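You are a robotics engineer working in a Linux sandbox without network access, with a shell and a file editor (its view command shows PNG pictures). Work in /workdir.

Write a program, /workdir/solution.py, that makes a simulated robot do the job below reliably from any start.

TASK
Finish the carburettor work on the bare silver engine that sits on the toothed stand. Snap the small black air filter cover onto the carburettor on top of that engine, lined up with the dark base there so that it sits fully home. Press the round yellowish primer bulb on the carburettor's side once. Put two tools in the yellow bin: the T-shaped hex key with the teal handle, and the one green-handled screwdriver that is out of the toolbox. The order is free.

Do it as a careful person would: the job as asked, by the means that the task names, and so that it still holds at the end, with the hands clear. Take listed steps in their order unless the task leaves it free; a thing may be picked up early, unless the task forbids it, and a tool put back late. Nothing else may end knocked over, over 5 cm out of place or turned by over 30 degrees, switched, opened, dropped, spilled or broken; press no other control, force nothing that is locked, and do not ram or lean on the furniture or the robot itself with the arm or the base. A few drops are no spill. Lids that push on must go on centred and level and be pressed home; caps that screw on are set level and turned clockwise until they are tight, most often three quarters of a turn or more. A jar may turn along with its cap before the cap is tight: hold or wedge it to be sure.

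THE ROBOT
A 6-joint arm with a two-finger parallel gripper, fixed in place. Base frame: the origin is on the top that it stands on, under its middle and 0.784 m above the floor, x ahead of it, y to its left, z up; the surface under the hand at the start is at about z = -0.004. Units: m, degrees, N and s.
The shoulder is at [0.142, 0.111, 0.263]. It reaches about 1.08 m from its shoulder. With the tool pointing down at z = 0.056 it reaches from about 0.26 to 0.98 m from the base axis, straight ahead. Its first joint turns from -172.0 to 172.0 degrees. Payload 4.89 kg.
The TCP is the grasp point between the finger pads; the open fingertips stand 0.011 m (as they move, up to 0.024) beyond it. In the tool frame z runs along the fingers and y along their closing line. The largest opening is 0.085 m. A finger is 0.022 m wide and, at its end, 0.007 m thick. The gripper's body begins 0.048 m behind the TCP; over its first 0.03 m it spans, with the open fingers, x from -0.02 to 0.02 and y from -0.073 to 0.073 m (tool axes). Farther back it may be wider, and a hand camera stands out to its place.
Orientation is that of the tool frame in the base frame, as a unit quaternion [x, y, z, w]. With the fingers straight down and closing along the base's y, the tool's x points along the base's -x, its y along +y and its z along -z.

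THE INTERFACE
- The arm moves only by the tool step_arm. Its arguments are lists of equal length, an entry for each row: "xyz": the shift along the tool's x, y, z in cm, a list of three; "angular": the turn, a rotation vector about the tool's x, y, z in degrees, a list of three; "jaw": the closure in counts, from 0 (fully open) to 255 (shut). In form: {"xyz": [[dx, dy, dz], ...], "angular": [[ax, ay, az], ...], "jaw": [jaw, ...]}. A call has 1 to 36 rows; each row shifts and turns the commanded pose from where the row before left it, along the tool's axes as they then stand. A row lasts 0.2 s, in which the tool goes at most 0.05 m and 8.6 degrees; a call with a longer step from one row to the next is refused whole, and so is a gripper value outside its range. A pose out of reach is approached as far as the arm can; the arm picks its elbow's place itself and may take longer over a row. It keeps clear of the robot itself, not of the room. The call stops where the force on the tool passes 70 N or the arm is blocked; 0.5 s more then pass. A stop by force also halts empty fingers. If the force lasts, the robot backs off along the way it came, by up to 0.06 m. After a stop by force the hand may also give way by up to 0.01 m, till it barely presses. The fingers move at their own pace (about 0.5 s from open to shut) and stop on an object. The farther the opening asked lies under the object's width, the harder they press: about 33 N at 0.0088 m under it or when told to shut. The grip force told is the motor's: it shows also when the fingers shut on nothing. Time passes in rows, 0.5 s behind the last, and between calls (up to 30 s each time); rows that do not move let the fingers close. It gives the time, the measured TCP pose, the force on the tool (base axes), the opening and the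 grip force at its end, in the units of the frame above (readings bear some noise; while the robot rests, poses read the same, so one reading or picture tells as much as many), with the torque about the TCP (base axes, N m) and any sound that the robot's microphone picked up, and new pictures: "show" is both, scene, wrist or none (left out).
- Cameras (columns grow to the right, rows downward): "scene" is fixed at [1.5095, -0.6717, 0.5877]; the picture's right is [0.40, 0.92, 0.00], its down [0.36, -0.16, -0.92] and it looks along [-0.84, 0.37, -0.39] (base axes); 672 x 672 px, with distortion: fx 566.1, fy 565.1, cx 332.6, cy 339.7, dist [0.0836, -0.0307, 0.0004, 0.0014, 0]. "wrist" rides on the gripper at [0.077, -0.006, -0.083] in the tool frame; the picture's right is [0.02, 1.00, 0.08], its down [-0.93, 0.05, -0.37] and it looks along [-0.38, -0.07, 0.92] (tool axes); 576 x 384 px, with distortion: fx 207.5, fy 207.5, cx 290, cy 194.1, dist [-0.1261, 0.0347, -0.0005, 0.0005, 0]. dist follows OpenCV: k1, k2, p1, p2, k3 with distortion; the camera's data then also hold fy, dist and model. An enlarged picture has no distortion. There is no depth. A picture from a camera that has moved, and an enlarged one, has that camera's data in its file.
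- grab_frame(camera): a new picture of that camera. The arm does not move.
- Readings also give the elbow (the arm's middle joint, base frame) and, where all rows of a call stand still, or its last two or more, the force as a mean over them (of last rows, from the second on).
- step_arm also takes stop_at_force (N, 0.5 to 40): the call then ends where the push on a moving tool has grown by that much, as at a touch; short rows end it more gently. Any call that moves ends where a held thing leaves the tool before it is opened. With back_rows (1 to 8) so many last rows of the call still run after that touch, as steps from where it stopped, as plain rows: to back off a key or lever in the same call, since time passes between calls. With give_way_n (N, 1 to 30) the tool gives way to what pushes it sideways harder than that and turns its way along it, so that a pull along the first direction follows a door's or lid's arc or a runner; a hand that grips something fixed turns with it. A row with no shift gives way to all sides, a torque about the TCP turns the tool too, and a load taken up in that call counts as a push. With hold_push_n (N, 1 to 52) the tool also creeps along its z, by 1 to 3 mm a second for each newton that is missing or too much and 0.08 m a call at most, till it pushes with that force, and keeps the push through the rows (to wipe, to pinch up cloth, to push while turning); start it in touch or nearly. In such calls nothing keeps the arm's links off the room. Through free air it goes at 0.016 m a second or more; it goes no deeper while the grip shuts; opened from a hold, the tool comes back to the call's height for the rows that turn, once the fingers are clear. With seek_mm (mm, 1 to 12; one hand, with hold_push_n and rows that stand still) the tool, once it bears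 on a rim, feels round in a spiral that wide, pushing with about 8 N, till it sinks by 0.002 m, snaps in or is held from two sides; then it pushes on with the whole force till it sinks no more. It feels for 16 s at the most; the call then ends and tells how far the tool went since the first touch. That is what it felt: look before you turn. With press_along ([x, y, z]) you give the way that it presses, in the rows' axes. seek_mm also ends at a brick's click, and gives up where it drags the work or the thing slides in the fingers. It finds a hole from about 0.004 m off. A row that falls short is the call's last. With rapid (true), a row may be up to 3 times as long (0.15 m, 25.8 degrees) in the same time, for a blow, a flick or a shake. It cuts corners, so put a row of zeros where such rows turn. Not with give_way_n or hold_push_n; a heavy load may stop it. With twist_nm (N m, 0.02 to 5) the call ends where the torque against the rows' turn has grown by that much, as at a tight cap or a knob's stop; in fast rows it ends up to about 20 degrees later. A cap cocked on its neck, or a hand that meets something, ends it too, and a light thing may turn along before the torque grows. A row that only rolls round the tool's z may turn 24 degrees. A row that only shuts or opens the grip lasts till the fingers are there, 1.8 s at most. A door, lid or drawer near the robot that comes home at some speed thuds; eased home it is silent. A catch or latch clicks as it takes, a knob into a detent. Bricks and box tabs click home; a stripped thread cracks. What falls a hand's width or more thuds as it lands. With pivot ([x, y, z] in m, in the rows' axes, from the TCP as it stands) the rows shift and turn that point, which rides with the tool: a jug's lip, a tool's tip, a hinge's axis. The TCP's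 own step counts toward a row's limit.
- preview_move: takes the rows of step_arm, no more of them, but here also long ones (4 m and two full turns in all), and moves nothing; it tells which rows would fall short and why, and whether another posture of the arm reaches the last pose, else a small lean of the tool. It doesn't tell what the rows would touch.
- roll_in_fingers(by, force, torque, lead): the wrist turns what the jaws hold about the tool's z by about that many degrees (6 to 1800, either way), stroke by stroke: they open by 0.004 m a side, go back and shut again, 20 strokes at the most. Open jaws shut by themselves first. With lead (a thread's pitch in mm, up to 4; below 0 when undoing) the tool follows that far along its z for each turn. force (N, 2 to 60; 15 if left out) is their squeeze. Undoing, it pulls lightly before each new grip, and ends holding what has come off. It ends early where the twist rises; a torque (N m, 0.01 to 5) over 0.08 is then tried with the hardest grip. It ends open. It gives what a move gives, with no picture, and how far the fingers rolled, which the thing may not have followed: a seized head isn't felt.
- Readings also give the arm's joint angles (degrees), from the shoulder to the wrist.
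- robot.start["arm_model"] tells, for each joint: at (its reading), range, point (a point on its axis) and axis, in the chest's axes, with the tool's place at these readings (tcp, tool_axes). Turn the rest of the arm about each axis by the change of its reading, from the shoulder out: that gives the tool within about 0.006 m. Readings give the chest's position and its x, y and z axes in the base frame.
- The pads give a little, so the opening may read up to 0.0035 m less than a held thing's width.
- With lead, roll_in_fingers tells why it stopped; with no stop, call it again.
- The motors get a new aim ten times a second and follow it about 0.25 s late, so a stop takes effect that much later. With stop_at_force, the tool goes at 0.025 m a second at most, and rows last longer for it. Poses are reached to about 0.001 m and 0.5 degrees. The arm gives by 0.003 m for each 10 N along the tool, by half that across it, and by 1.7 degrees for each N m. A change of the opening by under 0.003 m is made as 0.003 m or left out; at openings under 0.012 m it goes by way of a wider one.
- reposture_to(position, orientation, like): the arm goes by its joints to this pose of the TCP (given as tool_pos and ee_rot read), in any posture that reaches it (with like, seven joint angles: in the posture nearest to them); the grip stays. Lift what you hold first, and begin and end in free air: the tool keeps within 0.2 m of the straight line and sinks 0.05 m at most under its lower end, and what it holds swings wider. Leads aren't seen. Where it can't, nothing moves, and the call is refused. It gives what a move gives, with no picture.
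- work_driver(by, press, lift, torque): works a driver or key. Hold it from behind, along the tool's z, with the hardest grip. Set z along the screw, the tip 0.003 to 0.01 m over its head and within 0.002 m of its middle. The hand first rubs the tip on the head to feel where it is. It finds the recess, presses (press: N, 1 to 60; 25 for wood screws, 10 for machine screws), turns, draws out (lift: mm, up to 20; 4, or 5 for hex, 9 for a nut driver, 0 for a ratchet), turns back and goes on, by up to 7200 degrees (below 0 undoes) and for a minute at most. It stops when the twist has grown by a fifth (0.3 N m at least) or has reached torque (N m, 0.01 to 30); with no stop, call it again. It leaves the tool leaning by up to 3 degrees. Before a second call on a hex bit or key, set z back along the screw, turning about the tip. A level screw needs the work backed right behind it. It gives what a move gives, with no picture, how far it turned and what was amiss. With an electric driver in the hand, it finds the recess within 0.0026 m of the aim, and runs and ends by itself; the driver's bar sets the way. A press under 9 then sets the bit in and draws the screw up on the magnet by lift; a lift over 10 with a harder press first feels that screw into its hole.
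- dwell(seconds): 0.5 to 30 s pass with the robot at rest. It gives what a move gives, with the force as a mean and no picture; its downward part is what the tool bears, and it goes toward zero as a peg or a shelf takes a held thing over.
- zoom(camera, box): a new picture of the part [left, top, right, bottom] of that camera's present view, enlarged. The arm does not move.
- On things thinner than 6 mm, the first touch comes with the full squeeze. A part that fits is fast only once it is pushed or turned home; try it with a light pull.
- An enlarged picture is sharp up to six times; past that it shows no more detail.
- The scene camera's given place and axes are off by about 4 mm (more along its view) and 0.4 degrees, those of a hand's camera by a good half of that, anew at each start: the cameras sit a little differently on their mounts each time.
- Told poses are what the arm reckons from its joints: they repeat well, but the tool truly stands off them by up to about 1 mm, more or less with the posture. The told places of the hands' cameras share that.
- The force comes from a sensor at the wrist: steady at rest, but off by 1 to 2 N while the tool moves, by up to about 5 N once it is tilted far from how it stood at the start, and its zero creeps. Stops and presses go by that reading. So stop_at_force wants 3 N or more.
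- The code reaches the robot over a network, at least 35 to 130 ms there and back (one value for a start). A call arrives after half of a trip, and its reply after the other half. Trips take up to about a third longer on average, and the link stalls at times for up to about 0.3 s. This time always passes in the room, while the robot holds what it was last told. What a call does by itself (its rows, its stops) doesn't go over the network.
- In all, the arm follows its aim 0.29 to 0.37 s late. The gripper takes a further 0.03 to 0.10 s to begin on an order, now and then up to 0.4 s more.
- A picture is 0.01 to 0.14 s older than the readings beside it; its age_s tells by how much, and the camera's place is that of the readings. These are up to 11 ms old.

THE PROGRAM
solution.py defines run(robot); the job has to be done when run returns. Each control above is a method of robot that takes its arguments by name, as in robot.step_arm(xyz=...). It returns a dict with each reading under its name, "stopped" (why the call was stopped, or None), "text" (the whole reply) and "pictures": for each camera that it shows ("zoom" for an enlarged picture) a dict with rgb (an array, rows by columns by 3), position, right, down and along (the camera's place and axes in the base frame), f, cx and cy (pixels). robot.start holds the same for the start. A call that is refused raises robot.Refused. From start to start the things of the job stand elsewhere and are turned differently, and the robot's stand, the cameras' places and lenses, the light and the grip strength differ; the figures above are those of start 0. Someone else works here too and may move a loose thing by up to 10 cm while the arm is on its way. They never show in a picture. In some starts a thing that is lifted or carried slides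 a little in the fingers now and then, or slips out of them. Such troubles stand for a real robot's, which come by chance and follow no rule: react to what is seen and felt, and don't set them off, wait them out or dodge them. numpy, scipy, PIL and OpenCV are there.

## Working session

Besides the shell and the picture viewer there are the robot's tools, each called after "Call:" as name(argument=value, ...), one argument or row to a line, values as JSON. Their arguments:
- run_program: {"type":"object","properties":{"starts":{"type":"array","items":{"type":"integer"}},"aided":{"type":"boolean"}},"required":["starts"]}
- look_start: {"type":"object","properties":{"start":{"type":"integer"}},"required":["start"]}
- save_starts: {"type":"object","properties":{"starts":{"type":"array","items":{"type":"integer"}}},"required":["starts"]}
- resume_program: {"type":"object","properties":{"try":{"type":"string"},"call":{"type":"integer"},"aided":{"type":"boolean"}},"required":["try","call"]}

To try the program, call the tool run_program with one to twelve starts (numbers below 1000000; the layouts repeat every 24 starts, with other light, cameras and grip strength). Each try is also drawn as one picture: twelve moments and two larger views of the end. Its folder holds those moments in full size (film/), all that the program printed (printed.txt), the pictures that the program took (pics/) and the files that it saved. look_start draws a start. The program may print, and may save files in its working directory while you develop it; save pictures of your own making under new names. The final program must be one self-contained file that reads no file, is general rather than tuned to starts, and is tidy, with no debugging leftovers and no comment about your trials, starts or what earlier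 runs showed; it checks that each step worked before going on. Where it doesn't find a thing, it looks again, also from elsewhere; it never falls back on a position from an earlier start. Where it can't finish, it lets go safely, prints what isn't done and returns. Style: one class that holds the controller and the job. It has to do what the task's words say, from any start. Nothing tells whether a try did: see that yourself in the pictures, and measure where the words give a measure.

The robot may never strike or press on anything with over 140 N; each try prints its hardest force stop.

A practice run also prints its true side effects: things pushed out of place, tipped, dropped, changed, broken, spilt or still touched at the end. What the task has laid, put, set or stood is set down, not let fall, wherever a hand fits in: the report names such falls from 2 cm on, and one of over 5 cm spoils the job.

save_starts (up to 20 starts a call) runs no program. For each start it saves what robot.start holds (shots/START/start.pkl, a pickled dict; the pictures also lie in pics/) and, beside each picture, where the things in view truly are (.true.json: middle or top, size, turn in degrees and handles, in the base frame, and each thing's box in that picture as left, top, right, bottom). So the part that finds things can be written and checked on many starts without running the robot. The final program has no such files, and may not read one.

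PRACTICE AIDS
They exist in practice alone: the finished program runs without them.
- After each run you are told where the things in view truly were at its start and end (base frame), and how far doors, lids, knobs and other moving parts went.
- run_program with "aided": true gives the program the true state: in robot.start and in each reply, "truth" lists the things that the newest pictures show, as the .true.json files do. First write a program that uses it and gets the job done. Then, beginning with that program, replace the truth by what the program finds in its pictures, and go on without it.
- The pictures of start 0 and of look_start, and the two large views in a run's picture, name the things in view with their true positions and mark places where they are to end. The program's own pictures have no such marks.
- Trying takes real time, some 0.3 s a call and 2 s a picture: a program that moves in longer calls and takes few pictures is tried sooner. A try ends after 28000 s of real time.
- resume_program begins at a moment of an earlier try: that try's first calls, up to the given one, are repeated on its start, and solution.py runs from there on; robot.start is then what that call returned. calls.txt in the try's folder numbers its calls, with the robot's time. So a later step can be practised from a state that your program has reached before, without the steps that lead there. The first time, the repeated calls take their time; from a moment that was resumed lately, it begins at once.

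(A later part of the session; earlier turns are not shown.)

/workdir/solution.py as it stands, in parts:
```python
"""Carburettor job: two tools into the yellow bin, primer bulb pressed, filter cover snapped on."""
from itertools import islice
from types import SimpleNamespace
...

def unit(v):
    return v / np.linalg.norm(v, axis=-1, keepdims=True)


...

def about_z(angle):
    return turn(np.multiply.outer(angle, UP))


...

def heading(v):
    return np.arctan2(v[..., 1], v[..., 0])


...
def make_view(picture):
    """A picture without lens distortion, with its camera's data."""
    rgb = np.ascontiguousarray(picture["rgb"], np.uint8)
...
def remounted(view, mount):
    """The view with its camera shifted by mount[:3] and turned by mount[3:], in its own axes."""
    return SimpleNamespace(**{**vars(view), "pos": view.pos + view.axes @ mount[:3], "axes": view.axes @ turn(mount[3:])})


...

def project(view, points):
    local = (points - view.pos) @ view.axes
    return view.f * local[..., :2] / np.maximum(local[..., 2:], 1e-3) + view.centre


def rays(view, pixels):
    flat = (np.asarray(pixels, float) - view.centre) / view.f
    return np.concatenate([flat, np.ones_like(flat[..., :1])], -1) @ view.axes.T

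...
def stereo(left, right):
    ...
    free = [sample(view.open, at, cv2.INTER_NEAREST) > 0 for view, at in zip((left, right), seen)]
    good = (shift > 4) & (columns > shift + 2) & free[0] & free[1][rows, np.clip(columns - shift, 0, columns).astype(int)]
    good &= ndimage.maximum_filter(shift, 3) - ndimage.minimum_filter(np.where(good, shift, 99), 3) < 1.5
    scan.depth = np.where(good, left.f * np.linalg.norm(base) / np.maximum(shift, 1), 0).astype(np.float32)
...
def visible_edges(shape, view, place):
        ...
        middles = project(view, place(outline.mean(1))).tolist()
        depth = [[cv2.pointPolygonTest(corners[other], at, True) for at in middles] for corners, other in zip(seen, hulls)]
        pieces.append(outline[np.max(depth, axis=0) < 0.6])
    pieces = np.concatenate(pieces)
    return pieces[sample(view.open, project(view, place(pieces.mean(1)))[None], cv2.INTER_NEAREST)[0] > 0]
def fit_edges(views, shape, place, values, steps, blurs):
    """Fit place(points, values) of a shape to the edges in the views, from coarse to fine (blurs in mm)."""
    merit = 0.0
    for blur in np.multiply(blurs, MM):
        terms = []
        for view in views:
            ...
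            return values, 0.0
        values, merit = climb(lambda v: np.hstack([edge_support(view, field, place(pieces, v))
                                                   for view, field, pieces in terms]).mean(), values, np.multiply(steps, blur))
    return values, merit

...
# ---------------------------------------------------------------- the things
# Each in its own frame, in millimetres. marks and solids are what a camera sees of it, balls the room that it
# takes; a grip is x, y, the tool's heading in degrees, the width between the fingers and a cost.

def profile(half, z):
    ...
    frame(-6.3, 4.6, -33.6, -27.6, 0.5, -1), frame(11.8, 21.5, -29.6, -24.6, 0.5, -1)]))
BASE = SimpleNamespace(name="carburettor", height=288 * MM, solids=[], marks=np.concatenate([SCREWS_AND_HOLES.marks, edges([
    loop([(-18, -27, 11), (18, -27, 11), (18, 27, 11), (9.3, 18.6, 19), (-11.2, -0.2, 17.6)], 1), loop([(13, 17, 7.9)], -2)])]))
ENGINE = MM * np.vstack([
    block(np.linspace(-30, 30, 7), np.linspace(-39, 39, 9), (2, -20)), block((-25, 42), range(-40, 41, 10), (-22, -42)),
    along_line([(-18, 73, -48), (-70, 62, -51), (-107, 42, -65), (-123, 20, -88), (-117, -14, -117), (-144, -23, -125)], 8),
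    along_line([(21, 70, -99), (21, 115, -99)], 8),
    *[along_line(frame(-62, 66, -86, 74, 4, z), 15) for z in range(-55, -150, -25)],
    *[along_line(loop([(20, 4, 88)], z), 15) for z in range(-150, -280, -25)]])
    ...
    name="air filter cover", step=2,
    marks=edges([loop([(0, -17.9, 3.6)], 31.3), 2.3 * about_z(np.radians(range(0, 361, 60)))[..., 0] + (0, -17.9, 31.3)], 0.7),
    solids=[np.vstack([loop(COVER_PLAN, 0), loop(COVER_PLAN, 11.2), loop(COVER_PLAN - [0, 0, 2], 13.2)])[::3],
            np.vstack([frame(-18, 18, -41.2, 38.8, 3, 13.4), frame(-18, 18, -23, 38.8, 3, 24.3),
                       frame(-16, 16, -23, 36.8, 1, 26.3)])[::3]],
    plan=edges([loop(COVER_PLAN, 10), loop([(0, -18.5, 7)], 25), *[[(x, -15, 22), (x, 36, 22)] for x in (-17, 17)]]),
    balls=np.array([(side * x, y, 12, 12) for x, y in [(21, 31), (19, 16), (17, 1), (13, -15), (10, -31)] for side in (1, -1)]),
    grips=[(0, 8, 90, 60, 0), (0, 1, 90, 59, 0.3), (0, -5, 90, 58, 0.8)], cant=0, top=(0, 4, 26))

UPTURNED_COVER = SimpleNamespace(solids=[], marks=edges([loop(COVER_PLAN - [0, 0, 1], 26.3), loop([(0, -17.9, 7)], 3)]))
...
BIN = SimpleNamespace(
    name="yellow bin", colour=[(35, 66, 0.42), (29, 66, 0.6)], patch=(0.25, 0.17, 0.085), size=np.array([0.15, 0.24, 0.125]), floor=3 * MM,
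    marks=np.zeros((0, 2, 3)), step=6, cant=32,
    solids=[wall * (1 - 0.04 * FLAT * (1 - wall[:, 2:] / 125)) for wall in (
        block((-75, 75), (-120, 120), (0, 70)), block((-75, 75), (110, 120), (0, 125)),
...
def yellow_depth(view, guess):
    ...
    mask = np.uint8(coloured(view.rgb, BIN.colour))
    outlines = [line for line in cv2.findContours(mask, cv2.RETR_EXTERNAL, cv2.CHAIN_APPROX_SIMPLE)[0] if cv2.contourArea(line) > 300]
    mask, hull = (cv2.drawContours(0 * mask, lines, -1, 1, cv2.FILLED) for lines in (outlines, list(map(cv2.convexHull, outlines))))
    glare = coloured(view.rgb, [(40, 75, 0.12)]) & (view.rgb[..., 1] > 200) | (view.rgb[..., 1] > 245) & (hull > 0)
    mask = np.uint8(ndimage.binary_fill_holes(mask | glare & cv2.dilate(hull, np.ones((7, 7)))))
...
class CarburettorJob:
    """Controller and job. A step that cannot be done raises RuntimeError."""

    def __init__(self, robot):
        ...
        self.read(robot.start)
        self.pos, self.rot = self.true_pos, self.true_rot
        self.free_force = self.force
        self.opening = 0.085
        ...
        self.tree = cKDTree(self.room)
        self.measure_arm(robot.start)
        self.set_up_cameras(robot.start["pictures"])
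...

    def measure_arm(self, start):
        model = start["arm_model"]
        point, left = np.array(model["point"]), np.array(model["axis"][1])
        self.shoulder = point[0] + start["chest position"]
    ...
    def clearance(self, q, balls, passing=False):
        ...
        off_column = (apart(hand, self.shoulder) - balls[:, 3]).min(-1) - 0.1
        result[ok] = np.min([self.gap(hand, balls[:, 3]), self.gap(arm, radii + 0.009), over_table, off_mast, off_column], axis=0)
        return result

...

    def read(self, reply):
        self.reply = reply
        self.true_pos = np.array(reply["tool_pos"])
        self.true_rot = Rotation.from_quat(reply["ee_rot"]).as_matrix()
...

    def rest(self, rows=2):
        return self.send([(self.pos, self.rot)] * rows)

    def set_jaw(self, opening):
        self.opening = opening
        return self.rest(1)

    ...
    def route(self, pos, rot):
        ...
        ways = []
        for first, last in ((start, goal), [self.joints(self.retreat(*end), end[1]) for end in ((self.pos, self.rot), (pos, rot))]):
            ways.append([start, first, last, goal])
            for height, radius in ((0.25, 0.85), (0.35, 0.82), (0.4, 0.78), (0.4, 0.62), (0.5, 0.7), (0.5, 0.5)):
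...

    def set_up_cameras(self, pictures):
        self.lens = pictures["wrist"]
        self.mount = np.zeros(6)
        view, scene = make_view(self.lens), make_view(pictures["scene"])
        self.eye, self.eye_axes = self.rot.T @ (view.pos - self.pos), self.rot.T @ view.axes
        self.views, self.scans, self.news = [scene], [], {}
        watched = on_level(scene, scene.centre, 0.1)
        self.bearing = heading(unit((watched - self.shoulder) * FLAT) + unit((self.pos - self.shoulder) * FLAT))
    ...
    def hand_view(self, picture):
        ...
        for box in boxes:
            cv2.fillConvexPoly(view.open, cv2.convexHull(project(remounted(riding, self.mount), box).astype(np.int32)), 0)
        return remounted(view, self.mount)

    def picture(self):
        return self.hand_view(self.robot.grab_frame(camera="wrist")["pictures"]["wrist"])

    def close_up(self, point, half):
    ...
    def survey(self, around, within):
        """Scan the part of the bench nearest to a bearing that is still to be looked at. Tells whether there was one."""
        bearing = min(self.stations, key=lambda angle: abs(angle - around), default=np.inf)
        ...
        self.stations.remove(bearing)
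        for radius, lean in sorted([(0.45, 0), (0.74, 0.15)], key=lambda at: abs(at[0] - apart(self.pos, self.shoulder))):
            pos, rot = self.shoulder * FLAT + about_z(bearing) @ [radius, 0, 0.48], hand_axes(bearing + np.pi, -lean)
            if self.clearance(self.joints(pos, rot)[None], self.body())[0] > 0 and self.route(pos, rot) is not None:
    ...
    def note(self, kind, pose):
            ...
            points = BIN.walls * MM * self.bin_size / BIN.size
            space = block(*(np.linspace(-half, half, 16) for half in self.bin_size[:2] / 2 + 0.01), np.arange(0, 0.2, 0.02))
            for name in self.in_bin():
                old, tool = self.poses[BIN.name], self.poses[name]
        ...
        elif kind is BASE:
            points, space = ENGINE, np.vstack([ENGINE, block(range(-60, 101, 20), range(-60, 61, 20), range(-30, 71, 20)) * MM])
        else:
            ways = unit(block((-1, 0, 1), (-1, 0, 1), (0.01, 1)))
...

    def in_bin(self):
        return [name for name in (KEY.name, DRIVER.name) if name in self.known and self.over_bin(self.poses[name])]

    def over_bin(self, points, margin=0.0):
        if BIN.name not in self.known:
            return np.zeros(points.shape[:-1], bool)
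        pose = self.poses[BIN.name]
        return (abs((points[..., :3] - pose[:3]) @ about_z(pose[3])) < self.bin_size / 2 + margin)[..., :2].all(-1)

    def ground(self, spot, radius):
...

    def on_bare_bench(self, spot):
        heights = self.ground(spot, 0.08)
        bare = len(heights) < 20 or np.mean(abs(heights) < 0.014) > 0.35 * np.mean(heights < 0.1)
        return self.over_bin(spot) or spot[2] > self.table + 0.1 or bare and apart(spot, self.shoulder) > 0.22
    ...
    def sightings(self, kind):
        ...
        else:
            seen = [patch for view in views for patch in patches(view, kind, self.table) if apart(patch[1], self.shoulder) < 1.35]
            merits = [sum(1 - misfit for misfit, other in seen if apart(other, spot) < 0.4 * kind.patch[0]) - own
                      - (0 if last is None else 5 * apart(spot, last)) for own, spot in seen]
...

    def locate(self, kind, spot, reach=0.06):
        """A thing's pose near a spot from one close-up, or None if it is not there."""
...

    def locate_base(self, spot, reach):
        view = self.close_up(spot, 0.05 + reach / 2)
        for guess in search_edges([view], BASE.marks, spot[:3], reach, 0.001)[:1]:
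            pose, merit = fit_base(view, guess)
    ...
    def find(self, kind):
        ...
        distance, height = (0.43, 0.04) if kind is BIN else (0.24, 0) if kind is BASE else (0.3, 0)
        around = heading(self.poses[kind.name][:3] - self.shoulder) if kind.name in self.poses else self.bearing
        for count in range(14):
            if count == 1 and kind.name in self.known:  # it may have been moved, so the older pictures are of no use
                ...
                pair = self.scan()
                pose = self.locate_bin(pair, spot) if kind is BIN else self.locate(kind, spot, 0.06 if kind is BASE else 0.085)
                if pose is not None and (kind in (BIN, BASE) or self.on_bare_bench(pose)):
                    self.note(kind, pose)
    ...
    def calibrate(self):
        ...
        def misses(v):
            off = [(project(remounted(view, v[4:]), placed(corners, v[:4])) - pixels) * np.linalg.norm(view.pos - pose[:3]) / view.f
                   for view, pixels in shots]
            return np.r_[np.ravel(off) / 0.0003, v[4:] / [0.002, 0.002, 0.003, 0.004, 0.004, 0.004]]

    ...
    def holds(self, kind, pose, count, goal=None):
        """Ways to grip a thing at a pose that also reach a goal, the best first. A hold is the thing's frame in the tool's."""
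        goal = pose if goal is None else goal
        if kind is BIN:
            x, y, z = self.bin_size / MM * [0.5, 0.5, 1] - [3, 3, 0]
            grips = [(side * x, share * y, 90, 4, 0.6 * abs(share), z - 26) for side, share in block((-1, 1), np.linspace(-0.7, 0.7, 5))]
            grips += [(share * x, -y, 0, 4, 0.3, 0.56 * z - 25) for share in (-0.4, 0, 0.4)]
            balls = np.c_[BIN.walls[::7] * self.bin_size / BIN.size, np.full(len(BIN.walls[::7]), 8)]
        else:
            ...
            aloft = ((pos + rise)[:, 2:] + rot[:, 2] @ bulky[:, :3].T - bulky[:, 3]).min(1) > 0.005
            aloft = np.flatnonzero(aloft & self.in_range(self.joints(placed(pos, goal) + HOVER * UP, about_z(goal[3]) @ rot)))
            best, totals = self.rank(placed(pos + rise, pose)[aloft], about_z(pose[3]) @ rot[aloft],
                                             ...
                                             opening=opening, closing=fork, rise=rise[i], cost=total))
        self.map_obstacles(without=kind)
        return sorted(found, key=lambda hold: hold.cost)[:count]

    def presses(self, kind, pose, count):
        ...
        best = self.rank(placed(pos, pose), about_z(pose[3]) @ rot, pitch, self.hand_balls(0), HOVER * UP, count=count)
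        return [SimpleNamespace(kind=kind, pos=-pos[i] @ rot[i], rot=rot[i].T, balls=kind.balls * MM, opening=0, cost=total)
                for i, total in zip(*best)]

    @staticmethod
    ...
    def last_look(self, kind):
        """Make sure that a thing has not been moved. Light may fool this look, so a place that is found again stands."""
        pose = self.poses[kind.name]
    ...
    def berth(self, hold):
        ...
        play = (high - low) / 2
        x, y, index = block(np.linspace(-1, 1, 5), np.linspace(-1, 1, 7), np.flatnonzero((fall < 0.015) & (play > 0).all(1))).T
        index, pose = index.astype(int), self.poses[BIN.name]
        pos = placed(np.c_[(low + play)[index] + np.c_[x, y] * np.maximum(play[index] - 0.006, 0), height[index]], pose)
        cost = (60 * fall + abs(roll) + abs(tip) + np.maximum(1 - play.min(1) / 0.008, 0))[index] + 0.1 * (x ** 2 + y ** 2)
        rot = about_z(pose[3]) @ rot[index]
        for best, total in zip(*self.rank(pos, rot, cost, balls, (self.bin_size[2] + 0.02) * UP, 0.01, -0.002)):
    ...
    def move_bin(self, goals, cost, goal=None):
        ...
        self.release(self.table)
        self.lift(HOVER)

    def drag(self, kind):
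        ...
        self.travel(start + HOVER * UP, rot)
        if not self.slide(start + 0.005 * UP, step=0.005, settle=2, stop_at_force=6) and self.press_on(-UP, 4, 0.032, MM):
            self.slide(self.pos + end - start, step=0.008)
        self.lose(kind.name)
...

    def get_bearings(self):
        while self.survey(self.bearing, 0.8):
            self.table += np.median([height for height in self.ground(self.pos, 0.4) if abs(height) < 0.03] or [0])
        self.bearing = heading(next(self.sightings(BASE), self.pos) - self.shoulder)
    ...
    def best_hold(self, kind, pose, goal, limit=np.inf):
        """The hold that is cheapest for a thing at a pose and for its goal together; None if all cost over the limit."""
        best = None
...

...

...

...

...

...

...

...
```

```bash
cd /workdir && python - <<'EOF'
from ed import sub, between
# ---- head
sub('a_head','''def unit(v):
''','''def unit(v):
    """Vectors scaled to length one."""
''')
sub('a_head','''def about_z(angle):
''','''def about_z(angle):
    """Rotation matrix of a turn about the vertical."""
''')
sub('a_head','''def heading(v):
''','''def heading(v):
    """Direction as seen from above."""
''')
sub('a_head','''"""Carburettor job: two tools into the yellow bin, primer bulb pressed, filter cover snapped on."""
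''','''"""Carburettor job: primer bulb pressed, two tools put into the yellow bin, air filter cover snapped on.

The hand's camera maps the bench in stereo, and each thing is located by fitting a model of its edges to a close-up.
Grips and ways are planned with a model of the arm, so that they keep clear of all that is on the map.
A thing's pose is x, y, z and yaw; the tool's pose is a position and a matrix of its axes.
"""
''')
# ---- vision
sub('b_vision','''    return SimpleNamespace(**{**vars(view), "pos": view.pos + view.axes @ mount[:3], "axes": view.axes @ turn(mount[3:])})
''','''    pos, axes = view.pos + view.axes @ mount[:3], view.axes @ turn(mount[3:])
    return SimpleNamespace(**{**vars(view), "pos": pos, "axes": axes})
''')
sub('b_vision','''    """A picture without lens distortion, with its camera's data."""''','''    """A picture without lens distortion, with its camera's data and a mask of the pixels that are open to view."""''')
sub('b_vision','''    good = (shift > 4) & (columns > shift + 2) & free[0] & free[1][rows, np.clip(columns - shift, 0, columns).astype(int)]
''','''    matches = np.clip(columns - shift, 0, columns).astype(int)
    good = (shift > 4) & (columns > shift + 2) & free[0] & free[1][rows, matches]
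''')
sub('b_vision','''def project(view, points):
''','''def project(view, points):
    """The pixels at which points appear."""
''')
sub('b_vision','''def rays(view, pixels):
''','''def rays(view, pixels):
    """The directions in which pixels look, each to a depth of one."""
''')
# ---- edges
sub('b_z','''        depth = [[cv2.pointPolygonTest(corners[other], at, True) for at in middles] for corners, other in zip(seen, hulls)]
''','''        depth = [[cv2.pointPolygonTest(corners[other], at, True) for at in middles]
                 for corners, other in zip(seen, hulls)]
''')
sub('b_z','''    merit = 0.0
    for blur in np.multiply(blurs, MM):
''','''    def support(v):
        return np.hstack([edge_support(view, field, place(pieces, v)) for view, field, pieces in terms]).mean()

    merit = 0.0
    for blur in np.multiply(blurs, MM):
''')
sub('b_z','''        values, merit = climb(lambda v: np.hstack([edge_support(view, field, place(pieces, v))
                                                   for view, field, pieces in terms]).mean(), values, np.multiply(steps, blur))
''','''        values, merit = climb(support, values, np.multiply(steps, blur))
''')
sub('b_z','''# Each in its own frame, in millimetres. marks and solids are what a camera sees of it, balls the room that it
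# takes; a grip is x, y, the tool's heading in degrees, the width between the fingers and a cost.
''','''# Each is drawn in its own frame, in millimetres.
#   marks, solids: the edges and convex bodies that a camera sees of it; plan: its edges as seen from straight above
#   colour, patch: the shades of its coloured part, and that part's length, width and height (m); handle: points on it
#   balls, walls: the room that it takes
#   grips: x, y, the tool's heading in degrees, the width between the fingers and a cost
#   cant: by how many degrees the hand may lean along the closing line; top: where a fingertip can bear on it
''')
between('b_z','BASE = SimpleNamespace(name="carburettor"','ENGINE =','''BASE = SimpleNamespace(
    name="carburettor", height=288 * MM, solids=[],
    marks=np.concatenate([SCREWS_AND_HOLES.marks, edges([
        loop([(-18, -27, 11), (18, -27, 11), (18, 27, 11), (9.3, 18.6, 19), (-11.2, -0.2, 17.6)], 1),
        loop([(13, 17, 7.9)], -2)])]))
''')
sub('b_z','''ENGINE = MM * np.vstack([
''','''ENGINE = MM * np.vstack([  # points on carburettor, wire, spark plug, engine and stand, in the frame of the base
''')
sub('b_z','''    along_line([(-18, 73, -48), (-70, 62, -51), (-107, 42, -65), (-123, 20, -88), (-117, -14, -117), (-144, -23, -125)], 8),
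''','''    along_line([(-18, 73, -48), (-70, 62, -51), (-107, 42, -65), (-123, 20, -88), (-117, -14, -117),
                (-144, -23, -125)], 8),
''')
sub('b_z','''    marks=edges([loop([(0, -17.9, 3.6)], 31.3), 2.3 * about_z(np.radians(range(0, 361, 60)))[..., 0] + (0, -17.9, 31.3)], 0.7),
''','''    marks=edges([loop([(0, -17.9, 3.6)], 31.3),
                 2.3 * about_z(np.radians(range(0, 361, 60)))[..., 0] + (0, -17.9, 31.3)], 0.7),
''')
sub('b_z','''    balls=np.array([(side * x, y, 12, 12) for x, y in [(21, 31), (19, 16), (17, 1), (13, -15), (10, -31)] for side in (1, -1)]),
''','''    balls=np.array([(side * x, y, 12, 12) for x, y in [(21, 31), (19, 16), (17, 1), (13, -15), (10, -31)]
                    for side in (1, -1)]),
''')
sub('b_z','''    name="yellow bin", colour=[(35, 66, 0.42), (29, 66, 0.6)], patch=(0.25, 0.17, 0.085), size=np.array([0.15, 0.24, 0.125]), floor=3 * MM,
    marks=np.zeros((0, 2, 3)), step=6, cant=32,
''','''    name="yellow bin", colour=[(35, 66, 0.42), (29, 66, 0.6)], patch=(0.25, 0.17, 0.085),
    size=np.array([150, 240, 125]) * MM, floor=3 * MM, marks=np.zeros((0, 2, 3)), step=6, cant=32,
''')
sub('b_z','''    outlines = [line for line in cv2.findContours(mask, cv2.RETR_EXTERNAL, cv2.CHAIN_APPROX_SIMPLE)[0] if cv2.contourArea(line) > 300]
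    mask, hull = (cv2.drawContours(0 * mask, lines, -1, 1, cv2.FILLED) for lines in (outlines, list(map(cv2.convexHull, outlines))))
''','''    outlines = cv2.findContours(mask, cv2.RETR_EXTERNAL, cv2.CHAIN_APPROX_SIMPLE)[0]
    outlines = [line for line in outlines if cv2.contourArea(line) > 300]
    hull = cv2.drawContours(0 * mask, [cv2.convexHull(line) for line in outlines], -1, 1, cv2.FILLED)
    mask = cv2.drawContours(0 * mask, outlines, -1, 1, cv2.FILLED)
''')
# ---- motion
sub('c_m','''    """Controller and job. A step that cannot be done raises RuntimeError."""''','''    """Controller and job. A step that goes wrong raises RuntimeError, a thing that is not found LookupError."""''')
between('c_m','        self.pos, self.rot = self.true_pos, self.true_rot\n        self.free_force','        self.measure_arm(robot.start)','''        self.pos, self.rot = self.true_pos, self.true_rot  # the commanded pose; the true one is as measured
        self.free_force = self.force
        self.opening = 0.085
        self.table = 0.0
        self.held = None
        self.barred = []  # postures in which the arm met something
        self.doubted = np.zeros(4)  # the pose that a last look failed to confirm
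        self.poses, self.known, self.sources = {}, {}, {}  # by name: pose, points taken up, where it was picked up
        self.bin_size = self.bin_home = self.base_view = None
        self.room = self.explained = np.zeros((0, 3))
        self.tree = cKDTree(self.room)
''')
sub('c_m','''    def measure_arm(self, start):
''','''    def measure_arm(self, start):
        """Take the lengths and sideways offsets of the links from the robot's own description."""
''')
sub('c_m','''        result[ok] = np.min([self.gap(hand, balls[:, 3]), self.gap(arm, radii + 0.009), over_table, off_mast, off_column], axis=0)
''','''        off_things = np.minimum(self.gap(hand, balls[:, 3]), self.gap(arm, radii + 0.009))
        result[ok] = np.min([off_things, over_table, off_mast, off_column], axis=0)
''')
sub('c_m','''    def read(self, reply):
''','''    def read(self, reply):
        """Keep a reply's readings, and listen for the bulb's click and for the cover snapping on or popping off."""
''')
sub('c_m','''    def rest(self, rows=2):
''','''    def rest(self, rows=2):
        """Stand still for some rows."""
''')
sub('c_m','''    def set_jaw(self, opening):
''','''    def set_jaw(self, opening):
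        """Drive the fingers to an opening."""
''')
sub('c_m','''        for first, last in ((start, goal), [self.joints(self.retreat(*end), end[1]) for end in ((self.pos, self.rot), (pos, rot))]):
''','''        retreats = [self.joints(self.retreat(*end), end[1]) for end in ((self.pos, self.rot), (pos, rot))]
        for first, last in ((start, goal), retreats):
''')
# ---- cam
sub('d_c','''    def set_up_cameras(self, pictures):
''','''    def set_up_cameras(self, pictures):
        """Note how the hand's camera is said to sit, and guess from both cameras in which direction the work is."""
''')
sub('d_c','''        self.views, self.scans, self.news = [scene], [], {}
''','''        self.views, self.scans = [scene], []
        self.news = {}  # by name: the first view taken since the thing last moved
''')
sub('d_c','''            cv2.fillConvexPoly(view.open, cv2.convexHull(project(remounted(riding, self.mount), box).astype(np.int32)), 0)
''','''            corners = project(remounted(riding, self.mount), box).astype(np.int32)
            cv2.fillConvexPoly(view.open, cv2.convexHull(corners), 0)
''')
sub('d_c','''    def picture(self):
''','''    def picture(self):
        """A new view of the hand's camera."""
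''')
sub('d_c','''"""Scan the part of the bench nearest to a bearing that is still to be looked at. Tells whether there was one."""''','''"""Scan the part of the bench nearest to a bearing that is still unseen. Tells whether there was one."""''')
sub('d_c','''        for radius, lean in sorted([(0.45, 0), (0.74, 0.15)], key=lambda at: abs(at[0] - apart(self.pos, self.shoulder))):
''','''        stretch = apart(self.pos, self.shoulder)
        for radius, lean in sorted([(0.45, 0), (0.74, 0.15)], key=lambda at: abs(at[0] - stretch)):
''')
sub('d_c','''            space = block(*(np.linspace(-half, half, 16) for half in self.bin_size[:2] / 2 + 0.01), np.arange(0, 0.2, 0.02))
''','''            x, y = self.bin_size[:2] / 2 + 0.01
            space = block(np.linspace(-x, x, 16), np.linspace(-y, y, 16), np.arange(0, 0.2, 0.02))
''')
sub('d_c','''            points, space = ENGINE, np.vstack([ENGINE, block(range(-60, 101, 20), range(-60, 61, 20), range(-30, 71, 20)) * MM])
''','''            points = ENGINE
            space = np.vstack([ENGINE, block(range(-60, 101, 20), range(-60, 61, 20), range(-30, 71, 20)) * MM])
''')
sub('d_c','''    def in_bin(self):
''','''    def in_bin(self):
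        """The names of the tools that lie in the bin."""
''')
sub('d_c','''    def over_bin(self, points, margin=0.0):
        if BIN.name not in self.known:
            return np.zeros(points.shape[:-1], bool)
        pose = self.poses[BIN.name]
        return (abs((points[..., :3] - pose[:3]) @ about_z(pose[3])) < self.bin_size / 2 + margin)[..., :2].all(-1)
''','''    def over_bin(self, spot):
        """Whether a spot is within the bin's walls, as seen from above."""
        if BIN.name not in self.known:
            return False
        pose = self.poses[BIN.name]
        return (abs((spot[:3] - pose[:3]) @ about_z(pose[3])) < self.bin_size / 2)[:2].all()
''')
sub('d_c','''    def on_bare_bench(self, spot):
''','''    def on_bare_bench(self, spot):
        """Whether a thing of the job may lie at a spot: on bare bench, in the bin or on the engine, not in a heap."""
''')
sub('d_c','''            seen = [patch for view in views for patch in patches(view, kind, self.table) if apart(patch[1], self.shoulder) < 1.35]
''','''            seen = [(misfit, spot) for view in views for misfit, spot in patches(view, kind, self.table)
                    if apart(spot, self.shoulder) < 1.35]
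''')
sub('d_c','''    def locate_base(self, spot, reach):
''','''    def locate_base(self, spot, reach):
        """The pose of the carburettor's bare base near a spot, height included, or None."""
''')
sub('d_c','''                pose = self.locate_bin(pair, spot) if kind is BIN else self.locate(kind, spot, 0.06 if kind is BASE else 0.085)
''','''                pose = self.locate_bin(pair, spot) if kind is BIN else self.locate(kind, spot, reach)
''')
sub('d_c','''        around = heading(self.poses[kind.name][:3] - self.shoulder) if kind.name in self.poses else self.bearing
''','''        reach = 0.06 if kind is BASE else 0.085
        around = heading(self.poses[kind.name][:3] - self.shoulder) if kind.name in self.poses else self.bearing
''')
sub('d_c','def locate(self, kind, spot, reach=0.06):','def locate(self, kind, spot, reach):')
sub('d_c','''            off = [(project(remounted(view, v[4:]), placed(corners, v[:4])) - pixels) * np.linalg.norm(view.pos - pose[:3]) / view.f
                   for view, pixels in shots]
''','''            off = [(project(remounted(view, v[4:]), placed(corners, v[:4])) - pixels)
                   * np.linalg.norm(view.pos - pose[:3]) / view.f for view, pixels in shots]
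''')
# ---- handle
sub('e_h','''        """Ways to grip a thing at a pose that also reach a goal, the best first. A hold is the thing's frame in the tool's."""
''','''        """Ways to grip a thing at a pose that also reach a goal, the best first.

        A hold's pos and rot are the thing's frame in that of the tool.
        """
''')
sub('e_h','''            grips = [(side * x, share * y, 90, 4, 0.6 * abs(share), z - 26) for side, share in block((-1, 1), np.linspace(-0.7, 0.7, 5))]
''','''            grips = [(side * x, share * y, 90, 4, 0.6 * abs(share), z - 26)
                     for side, share in block((-1, 1), np.linspace(-0.7, 0.7, 5))]
''')
between('e_h','            aloft = np.flatnonzero(aloft & self.in_range','        self.map_obstacles(without=kind)\n        return sorted','''            arrives = self.in_range(self.joints(placed(pos, goal) + HOVER * UP, about_z(goal[3]) @ rot))
            fit = np.flatnonzero(aloft & arrives)
            costs = cost + 1.2 * abs(pitch) + 3 * abs(roll)
            best, totals = self.rank(placed(pos + rise, pose)[fit], about_z(pose[3]) @ rot[fit], costs[fit], body,
                                     HOVER * UP, least=-0.002, count=count)
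            for i, total in zip(fit[best], totals):
                fork = 0.003 + 0.023 * slant[i] if kind is BIN and slant[i] else 0  # shut fingers would tip the bin
                found.append(SimpleNamespace(kind=kind, pos=-pos[i] @ rot[i], rot=rot[i].T, balls=balls * MM,
                                             width=width, opening=opening, closing=fork, rise=rise[i], cost=total))
''')
sub('e_h','''        return [SimpleNamespace(kind=kind, pos=-pos[i] @ rot[i], rot=rot[i].T, balls=kind.balls * MM, opening=0, cost=total)
                for i, total in zip(*best)]
''','''        return [SimpleNamespace(kind=kind, pos=-pos[i] @ rot[i], rot=rot[i].T, balls=kind.balls * MM, opening=0,
                                cost=total) for i, total in zip(*best)]
''')
sub('e_h','''"""Make sure that a thing has not been moved. Light may fool this look, so a place that is found again stands."""''','''"""Make sure that a thing has not been moved. Light may fool this look, so a place found twice stands."""''')
sub('e_h','''        x, y, index = block(np.linspace(-1, 1, 5), np.linspace(-1, 1, 7), np.flatnonzero((fall < 0.015) & (play > 0).all(1))).T
''','''        fitting = np.flatnonzero((fall < 0.015) & (play > 0).all(1))
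        x, y, index = block(np.linspace(-1, 1, 5), np.linspace(-1, 1, 7), fitting).T
''')
sub('e_h','''        cost = (60 * fall + abs(roll) + abs(tip) + np.maximum(1 - play.min(1) / 0.008, 0))[index] + 0.1 * (x ** 2 + y ** 2)
''','''        cramped = np.maximum(1 - play.min(1) / 0.008, 0)
        cost = (60 * fall + abs(roll) + abs(tip) + cramped)[index] + 0.1 * (x ** 2 + y ** 2)
''')
sub('e_h','''        if not self.slide(start + 0.005 * UP, step=0.005, settle=2, stop_at_force=6) and self.press_on(-UP, 4, 0.032, MM):
''','''        stopped = self.slide(start + 0.005 * UP, step=0.005, settle=2, stop_at_force=6)
        if not stopped and self.press_on(-UP, 4, 0.032, MM):
''')
# ---- job
sub('f_j','''    def get_bearings(self):
''','''    def get_bearings(self):
        """Map the bench round the engine, and find the carburettor and the bench's height."""
''')
sub('f_j','''"""The hold that is cheapest for a thing at a pose and for its goal together; None if all cost over the limit."""''','''"""The cheapest hold for a thing at a pose and for its goal together; None if all cost over the limit."""''')
sub('f_j','''        if not self.held and not self.best_hold(kind, handy, self.berth, 1.5 if self.bin_home is None and not self.in_bin() else 4):
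''','''        limit = 1.5 if self.bin_home is None and not self.in_bin() else 4
        if not self.held and not self.best_hold(kind, handy, self.berth, limit):
''')
sub('f_j','''    def bin_astray(self):
''','''    def bin_astray(self):
        """Look whether the bin is away from where it stood."""
''')
sub('f_j','''    def put_bin_back(self):
''','''    def put_bin_back(self):
        """If the bin was drawn nearer, slide it back."""
''')
sub('f_j','''            rough -= 20 * self.clearance(self.joints(spots[:, :3] + 0.01 * UP - 0.018 * rot[..., 2], rot), self.hand_balls(0.075))
''','''            q = self.joints(spots[:, :3] + 0.01 * UP - 0.018 * rot[..., 2], rot)
            rough -= 20 * self.clearance(q, self.hand_balls(0.075))
''')
sub('f_j','''        if not holds:
            return self.drag(COVER)
''','''        if not holds:
            self.drag(COVER)
            return
''')
sub('f_j','        return self.lift(HOVER)\n','        self.lift(HOVER)\n')
sub('f_j','''    def cover_on_base(self):
''','''    def cover_on_base(self):
        """Whether the cover has been left on top of the engine, snapped on or not."""
''')
sub('f_j','''"""Snap the cover on. Off centre it only comes to rest on the base's rim, without a sound, and is gripped anew."""''','''"""Snap the cover on. Off centre it only rests on the base's rim, without a sound, and is gripped anew."""''')
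sub('f_j','''        self.push_home(min(27, 0.7 * self.reply["gripper_force"]), pos[2] - 0.005)
''','''        self.push_home(min(27, 0.7 * self.reply["gripper_force"]), pos[2] - 0.005)
        if not self.snapped and (self.force - self.free_force)[2] < 2:
            raise RuntimeError("the base is not under the cover")
''')
sub('f_j','''    def back_off(self):
''','''    def back_off(self):
        """Bring the hand clear of what is near it."""
''')
sub('f_j','''    def run(self):
''','''    def run(self):
        """Do all steps, and those that failed once more after the others."""
''')
sub('f_j','''            steps["putting the bin back"] = self.put_bin_back
''','''            steps["putting the bin back"] = self.put_bin_back  # either round may draw it nearer
''')
EOF
./fin.sh; awk 'length>120{print FILENAME": "FNR": "$0}' solution.py; grep -n "over_bin" solution.py
python - <<'EOF'
import ast,re
s=open('/workdir/solution.py').read(); t=ast.parse(s)
names=[n.name for n in ast.walk(t) if isinstance(n,ast.FunctionDef)]+[x.id for n in t.body if isinstance(n,ast.Assign) for x in n.targets]
print('unused',[n for n in names if len(re.findall(r'\b'+n+r'\b',s))<2])
attrs={n.attr for n in ast.walk(t) if isinstance(n,ast.Attribute) and isinstance(n.ctx,ast.Store)}
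loads={n.attr for n in ast.walk(t) if isinstance(n,ast.Attribute) and isinstance(n.ctx,ast.Load)}
print('attrs never read',attrs-loads)
kw={k.arg for n in ast.walk(t) if isinstance(n,ast.Call) and getattr(n.func,'id','')=='SimpleNamespace' for k in n.keywords}
print('ns never read',kw-loads)
for f in ast.walk(t):
    if isinstance(f,ast.FunctionDef):
        st={n.id for n in ast.walk(f) if isinstance(n,ast.Name) and isinstance(n.ctx,ast.Store)}|{a.arg for a in f.args.args}
        ld={n.id for n in ast.walk(f) if isinstance(n,ast.Name) and isinstance(n.ctx,ast.Load)}
        if st-ld-{'_','self'}: print(f.name,st-ld)
        if not ast.get_docstring(f): print('nodoc',f.name)
EOF
```

```text
1523 solution.py
860:        return [name for name in (KEY.name, DRIVER.name) if name in self.known and self.over_bin(self.poses[name])]
862:    def over_bin(self, spot):
877:        return self.over_bin(spot) or spot[2] > self.table + 0.1 or bare and apart(spot, self.shoulder) > 0.22
934:                colour = GREEN_OR_TEAL if self.over_bin(pose) else kind.colour
1312:        if not self.over_bin(self.poses[kind.name]):
unused ['__init__']
attrs never read set()
ns never read {None}
nodoc run
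nodoc support
nodoc place
nodoc misses
nodoc __init__
nodoc raised
nodoc hub
nodoc misses
nodoc place
```

```bash
cd /workdir && ./mk.sh x1.py
```

```text
(no output)
```

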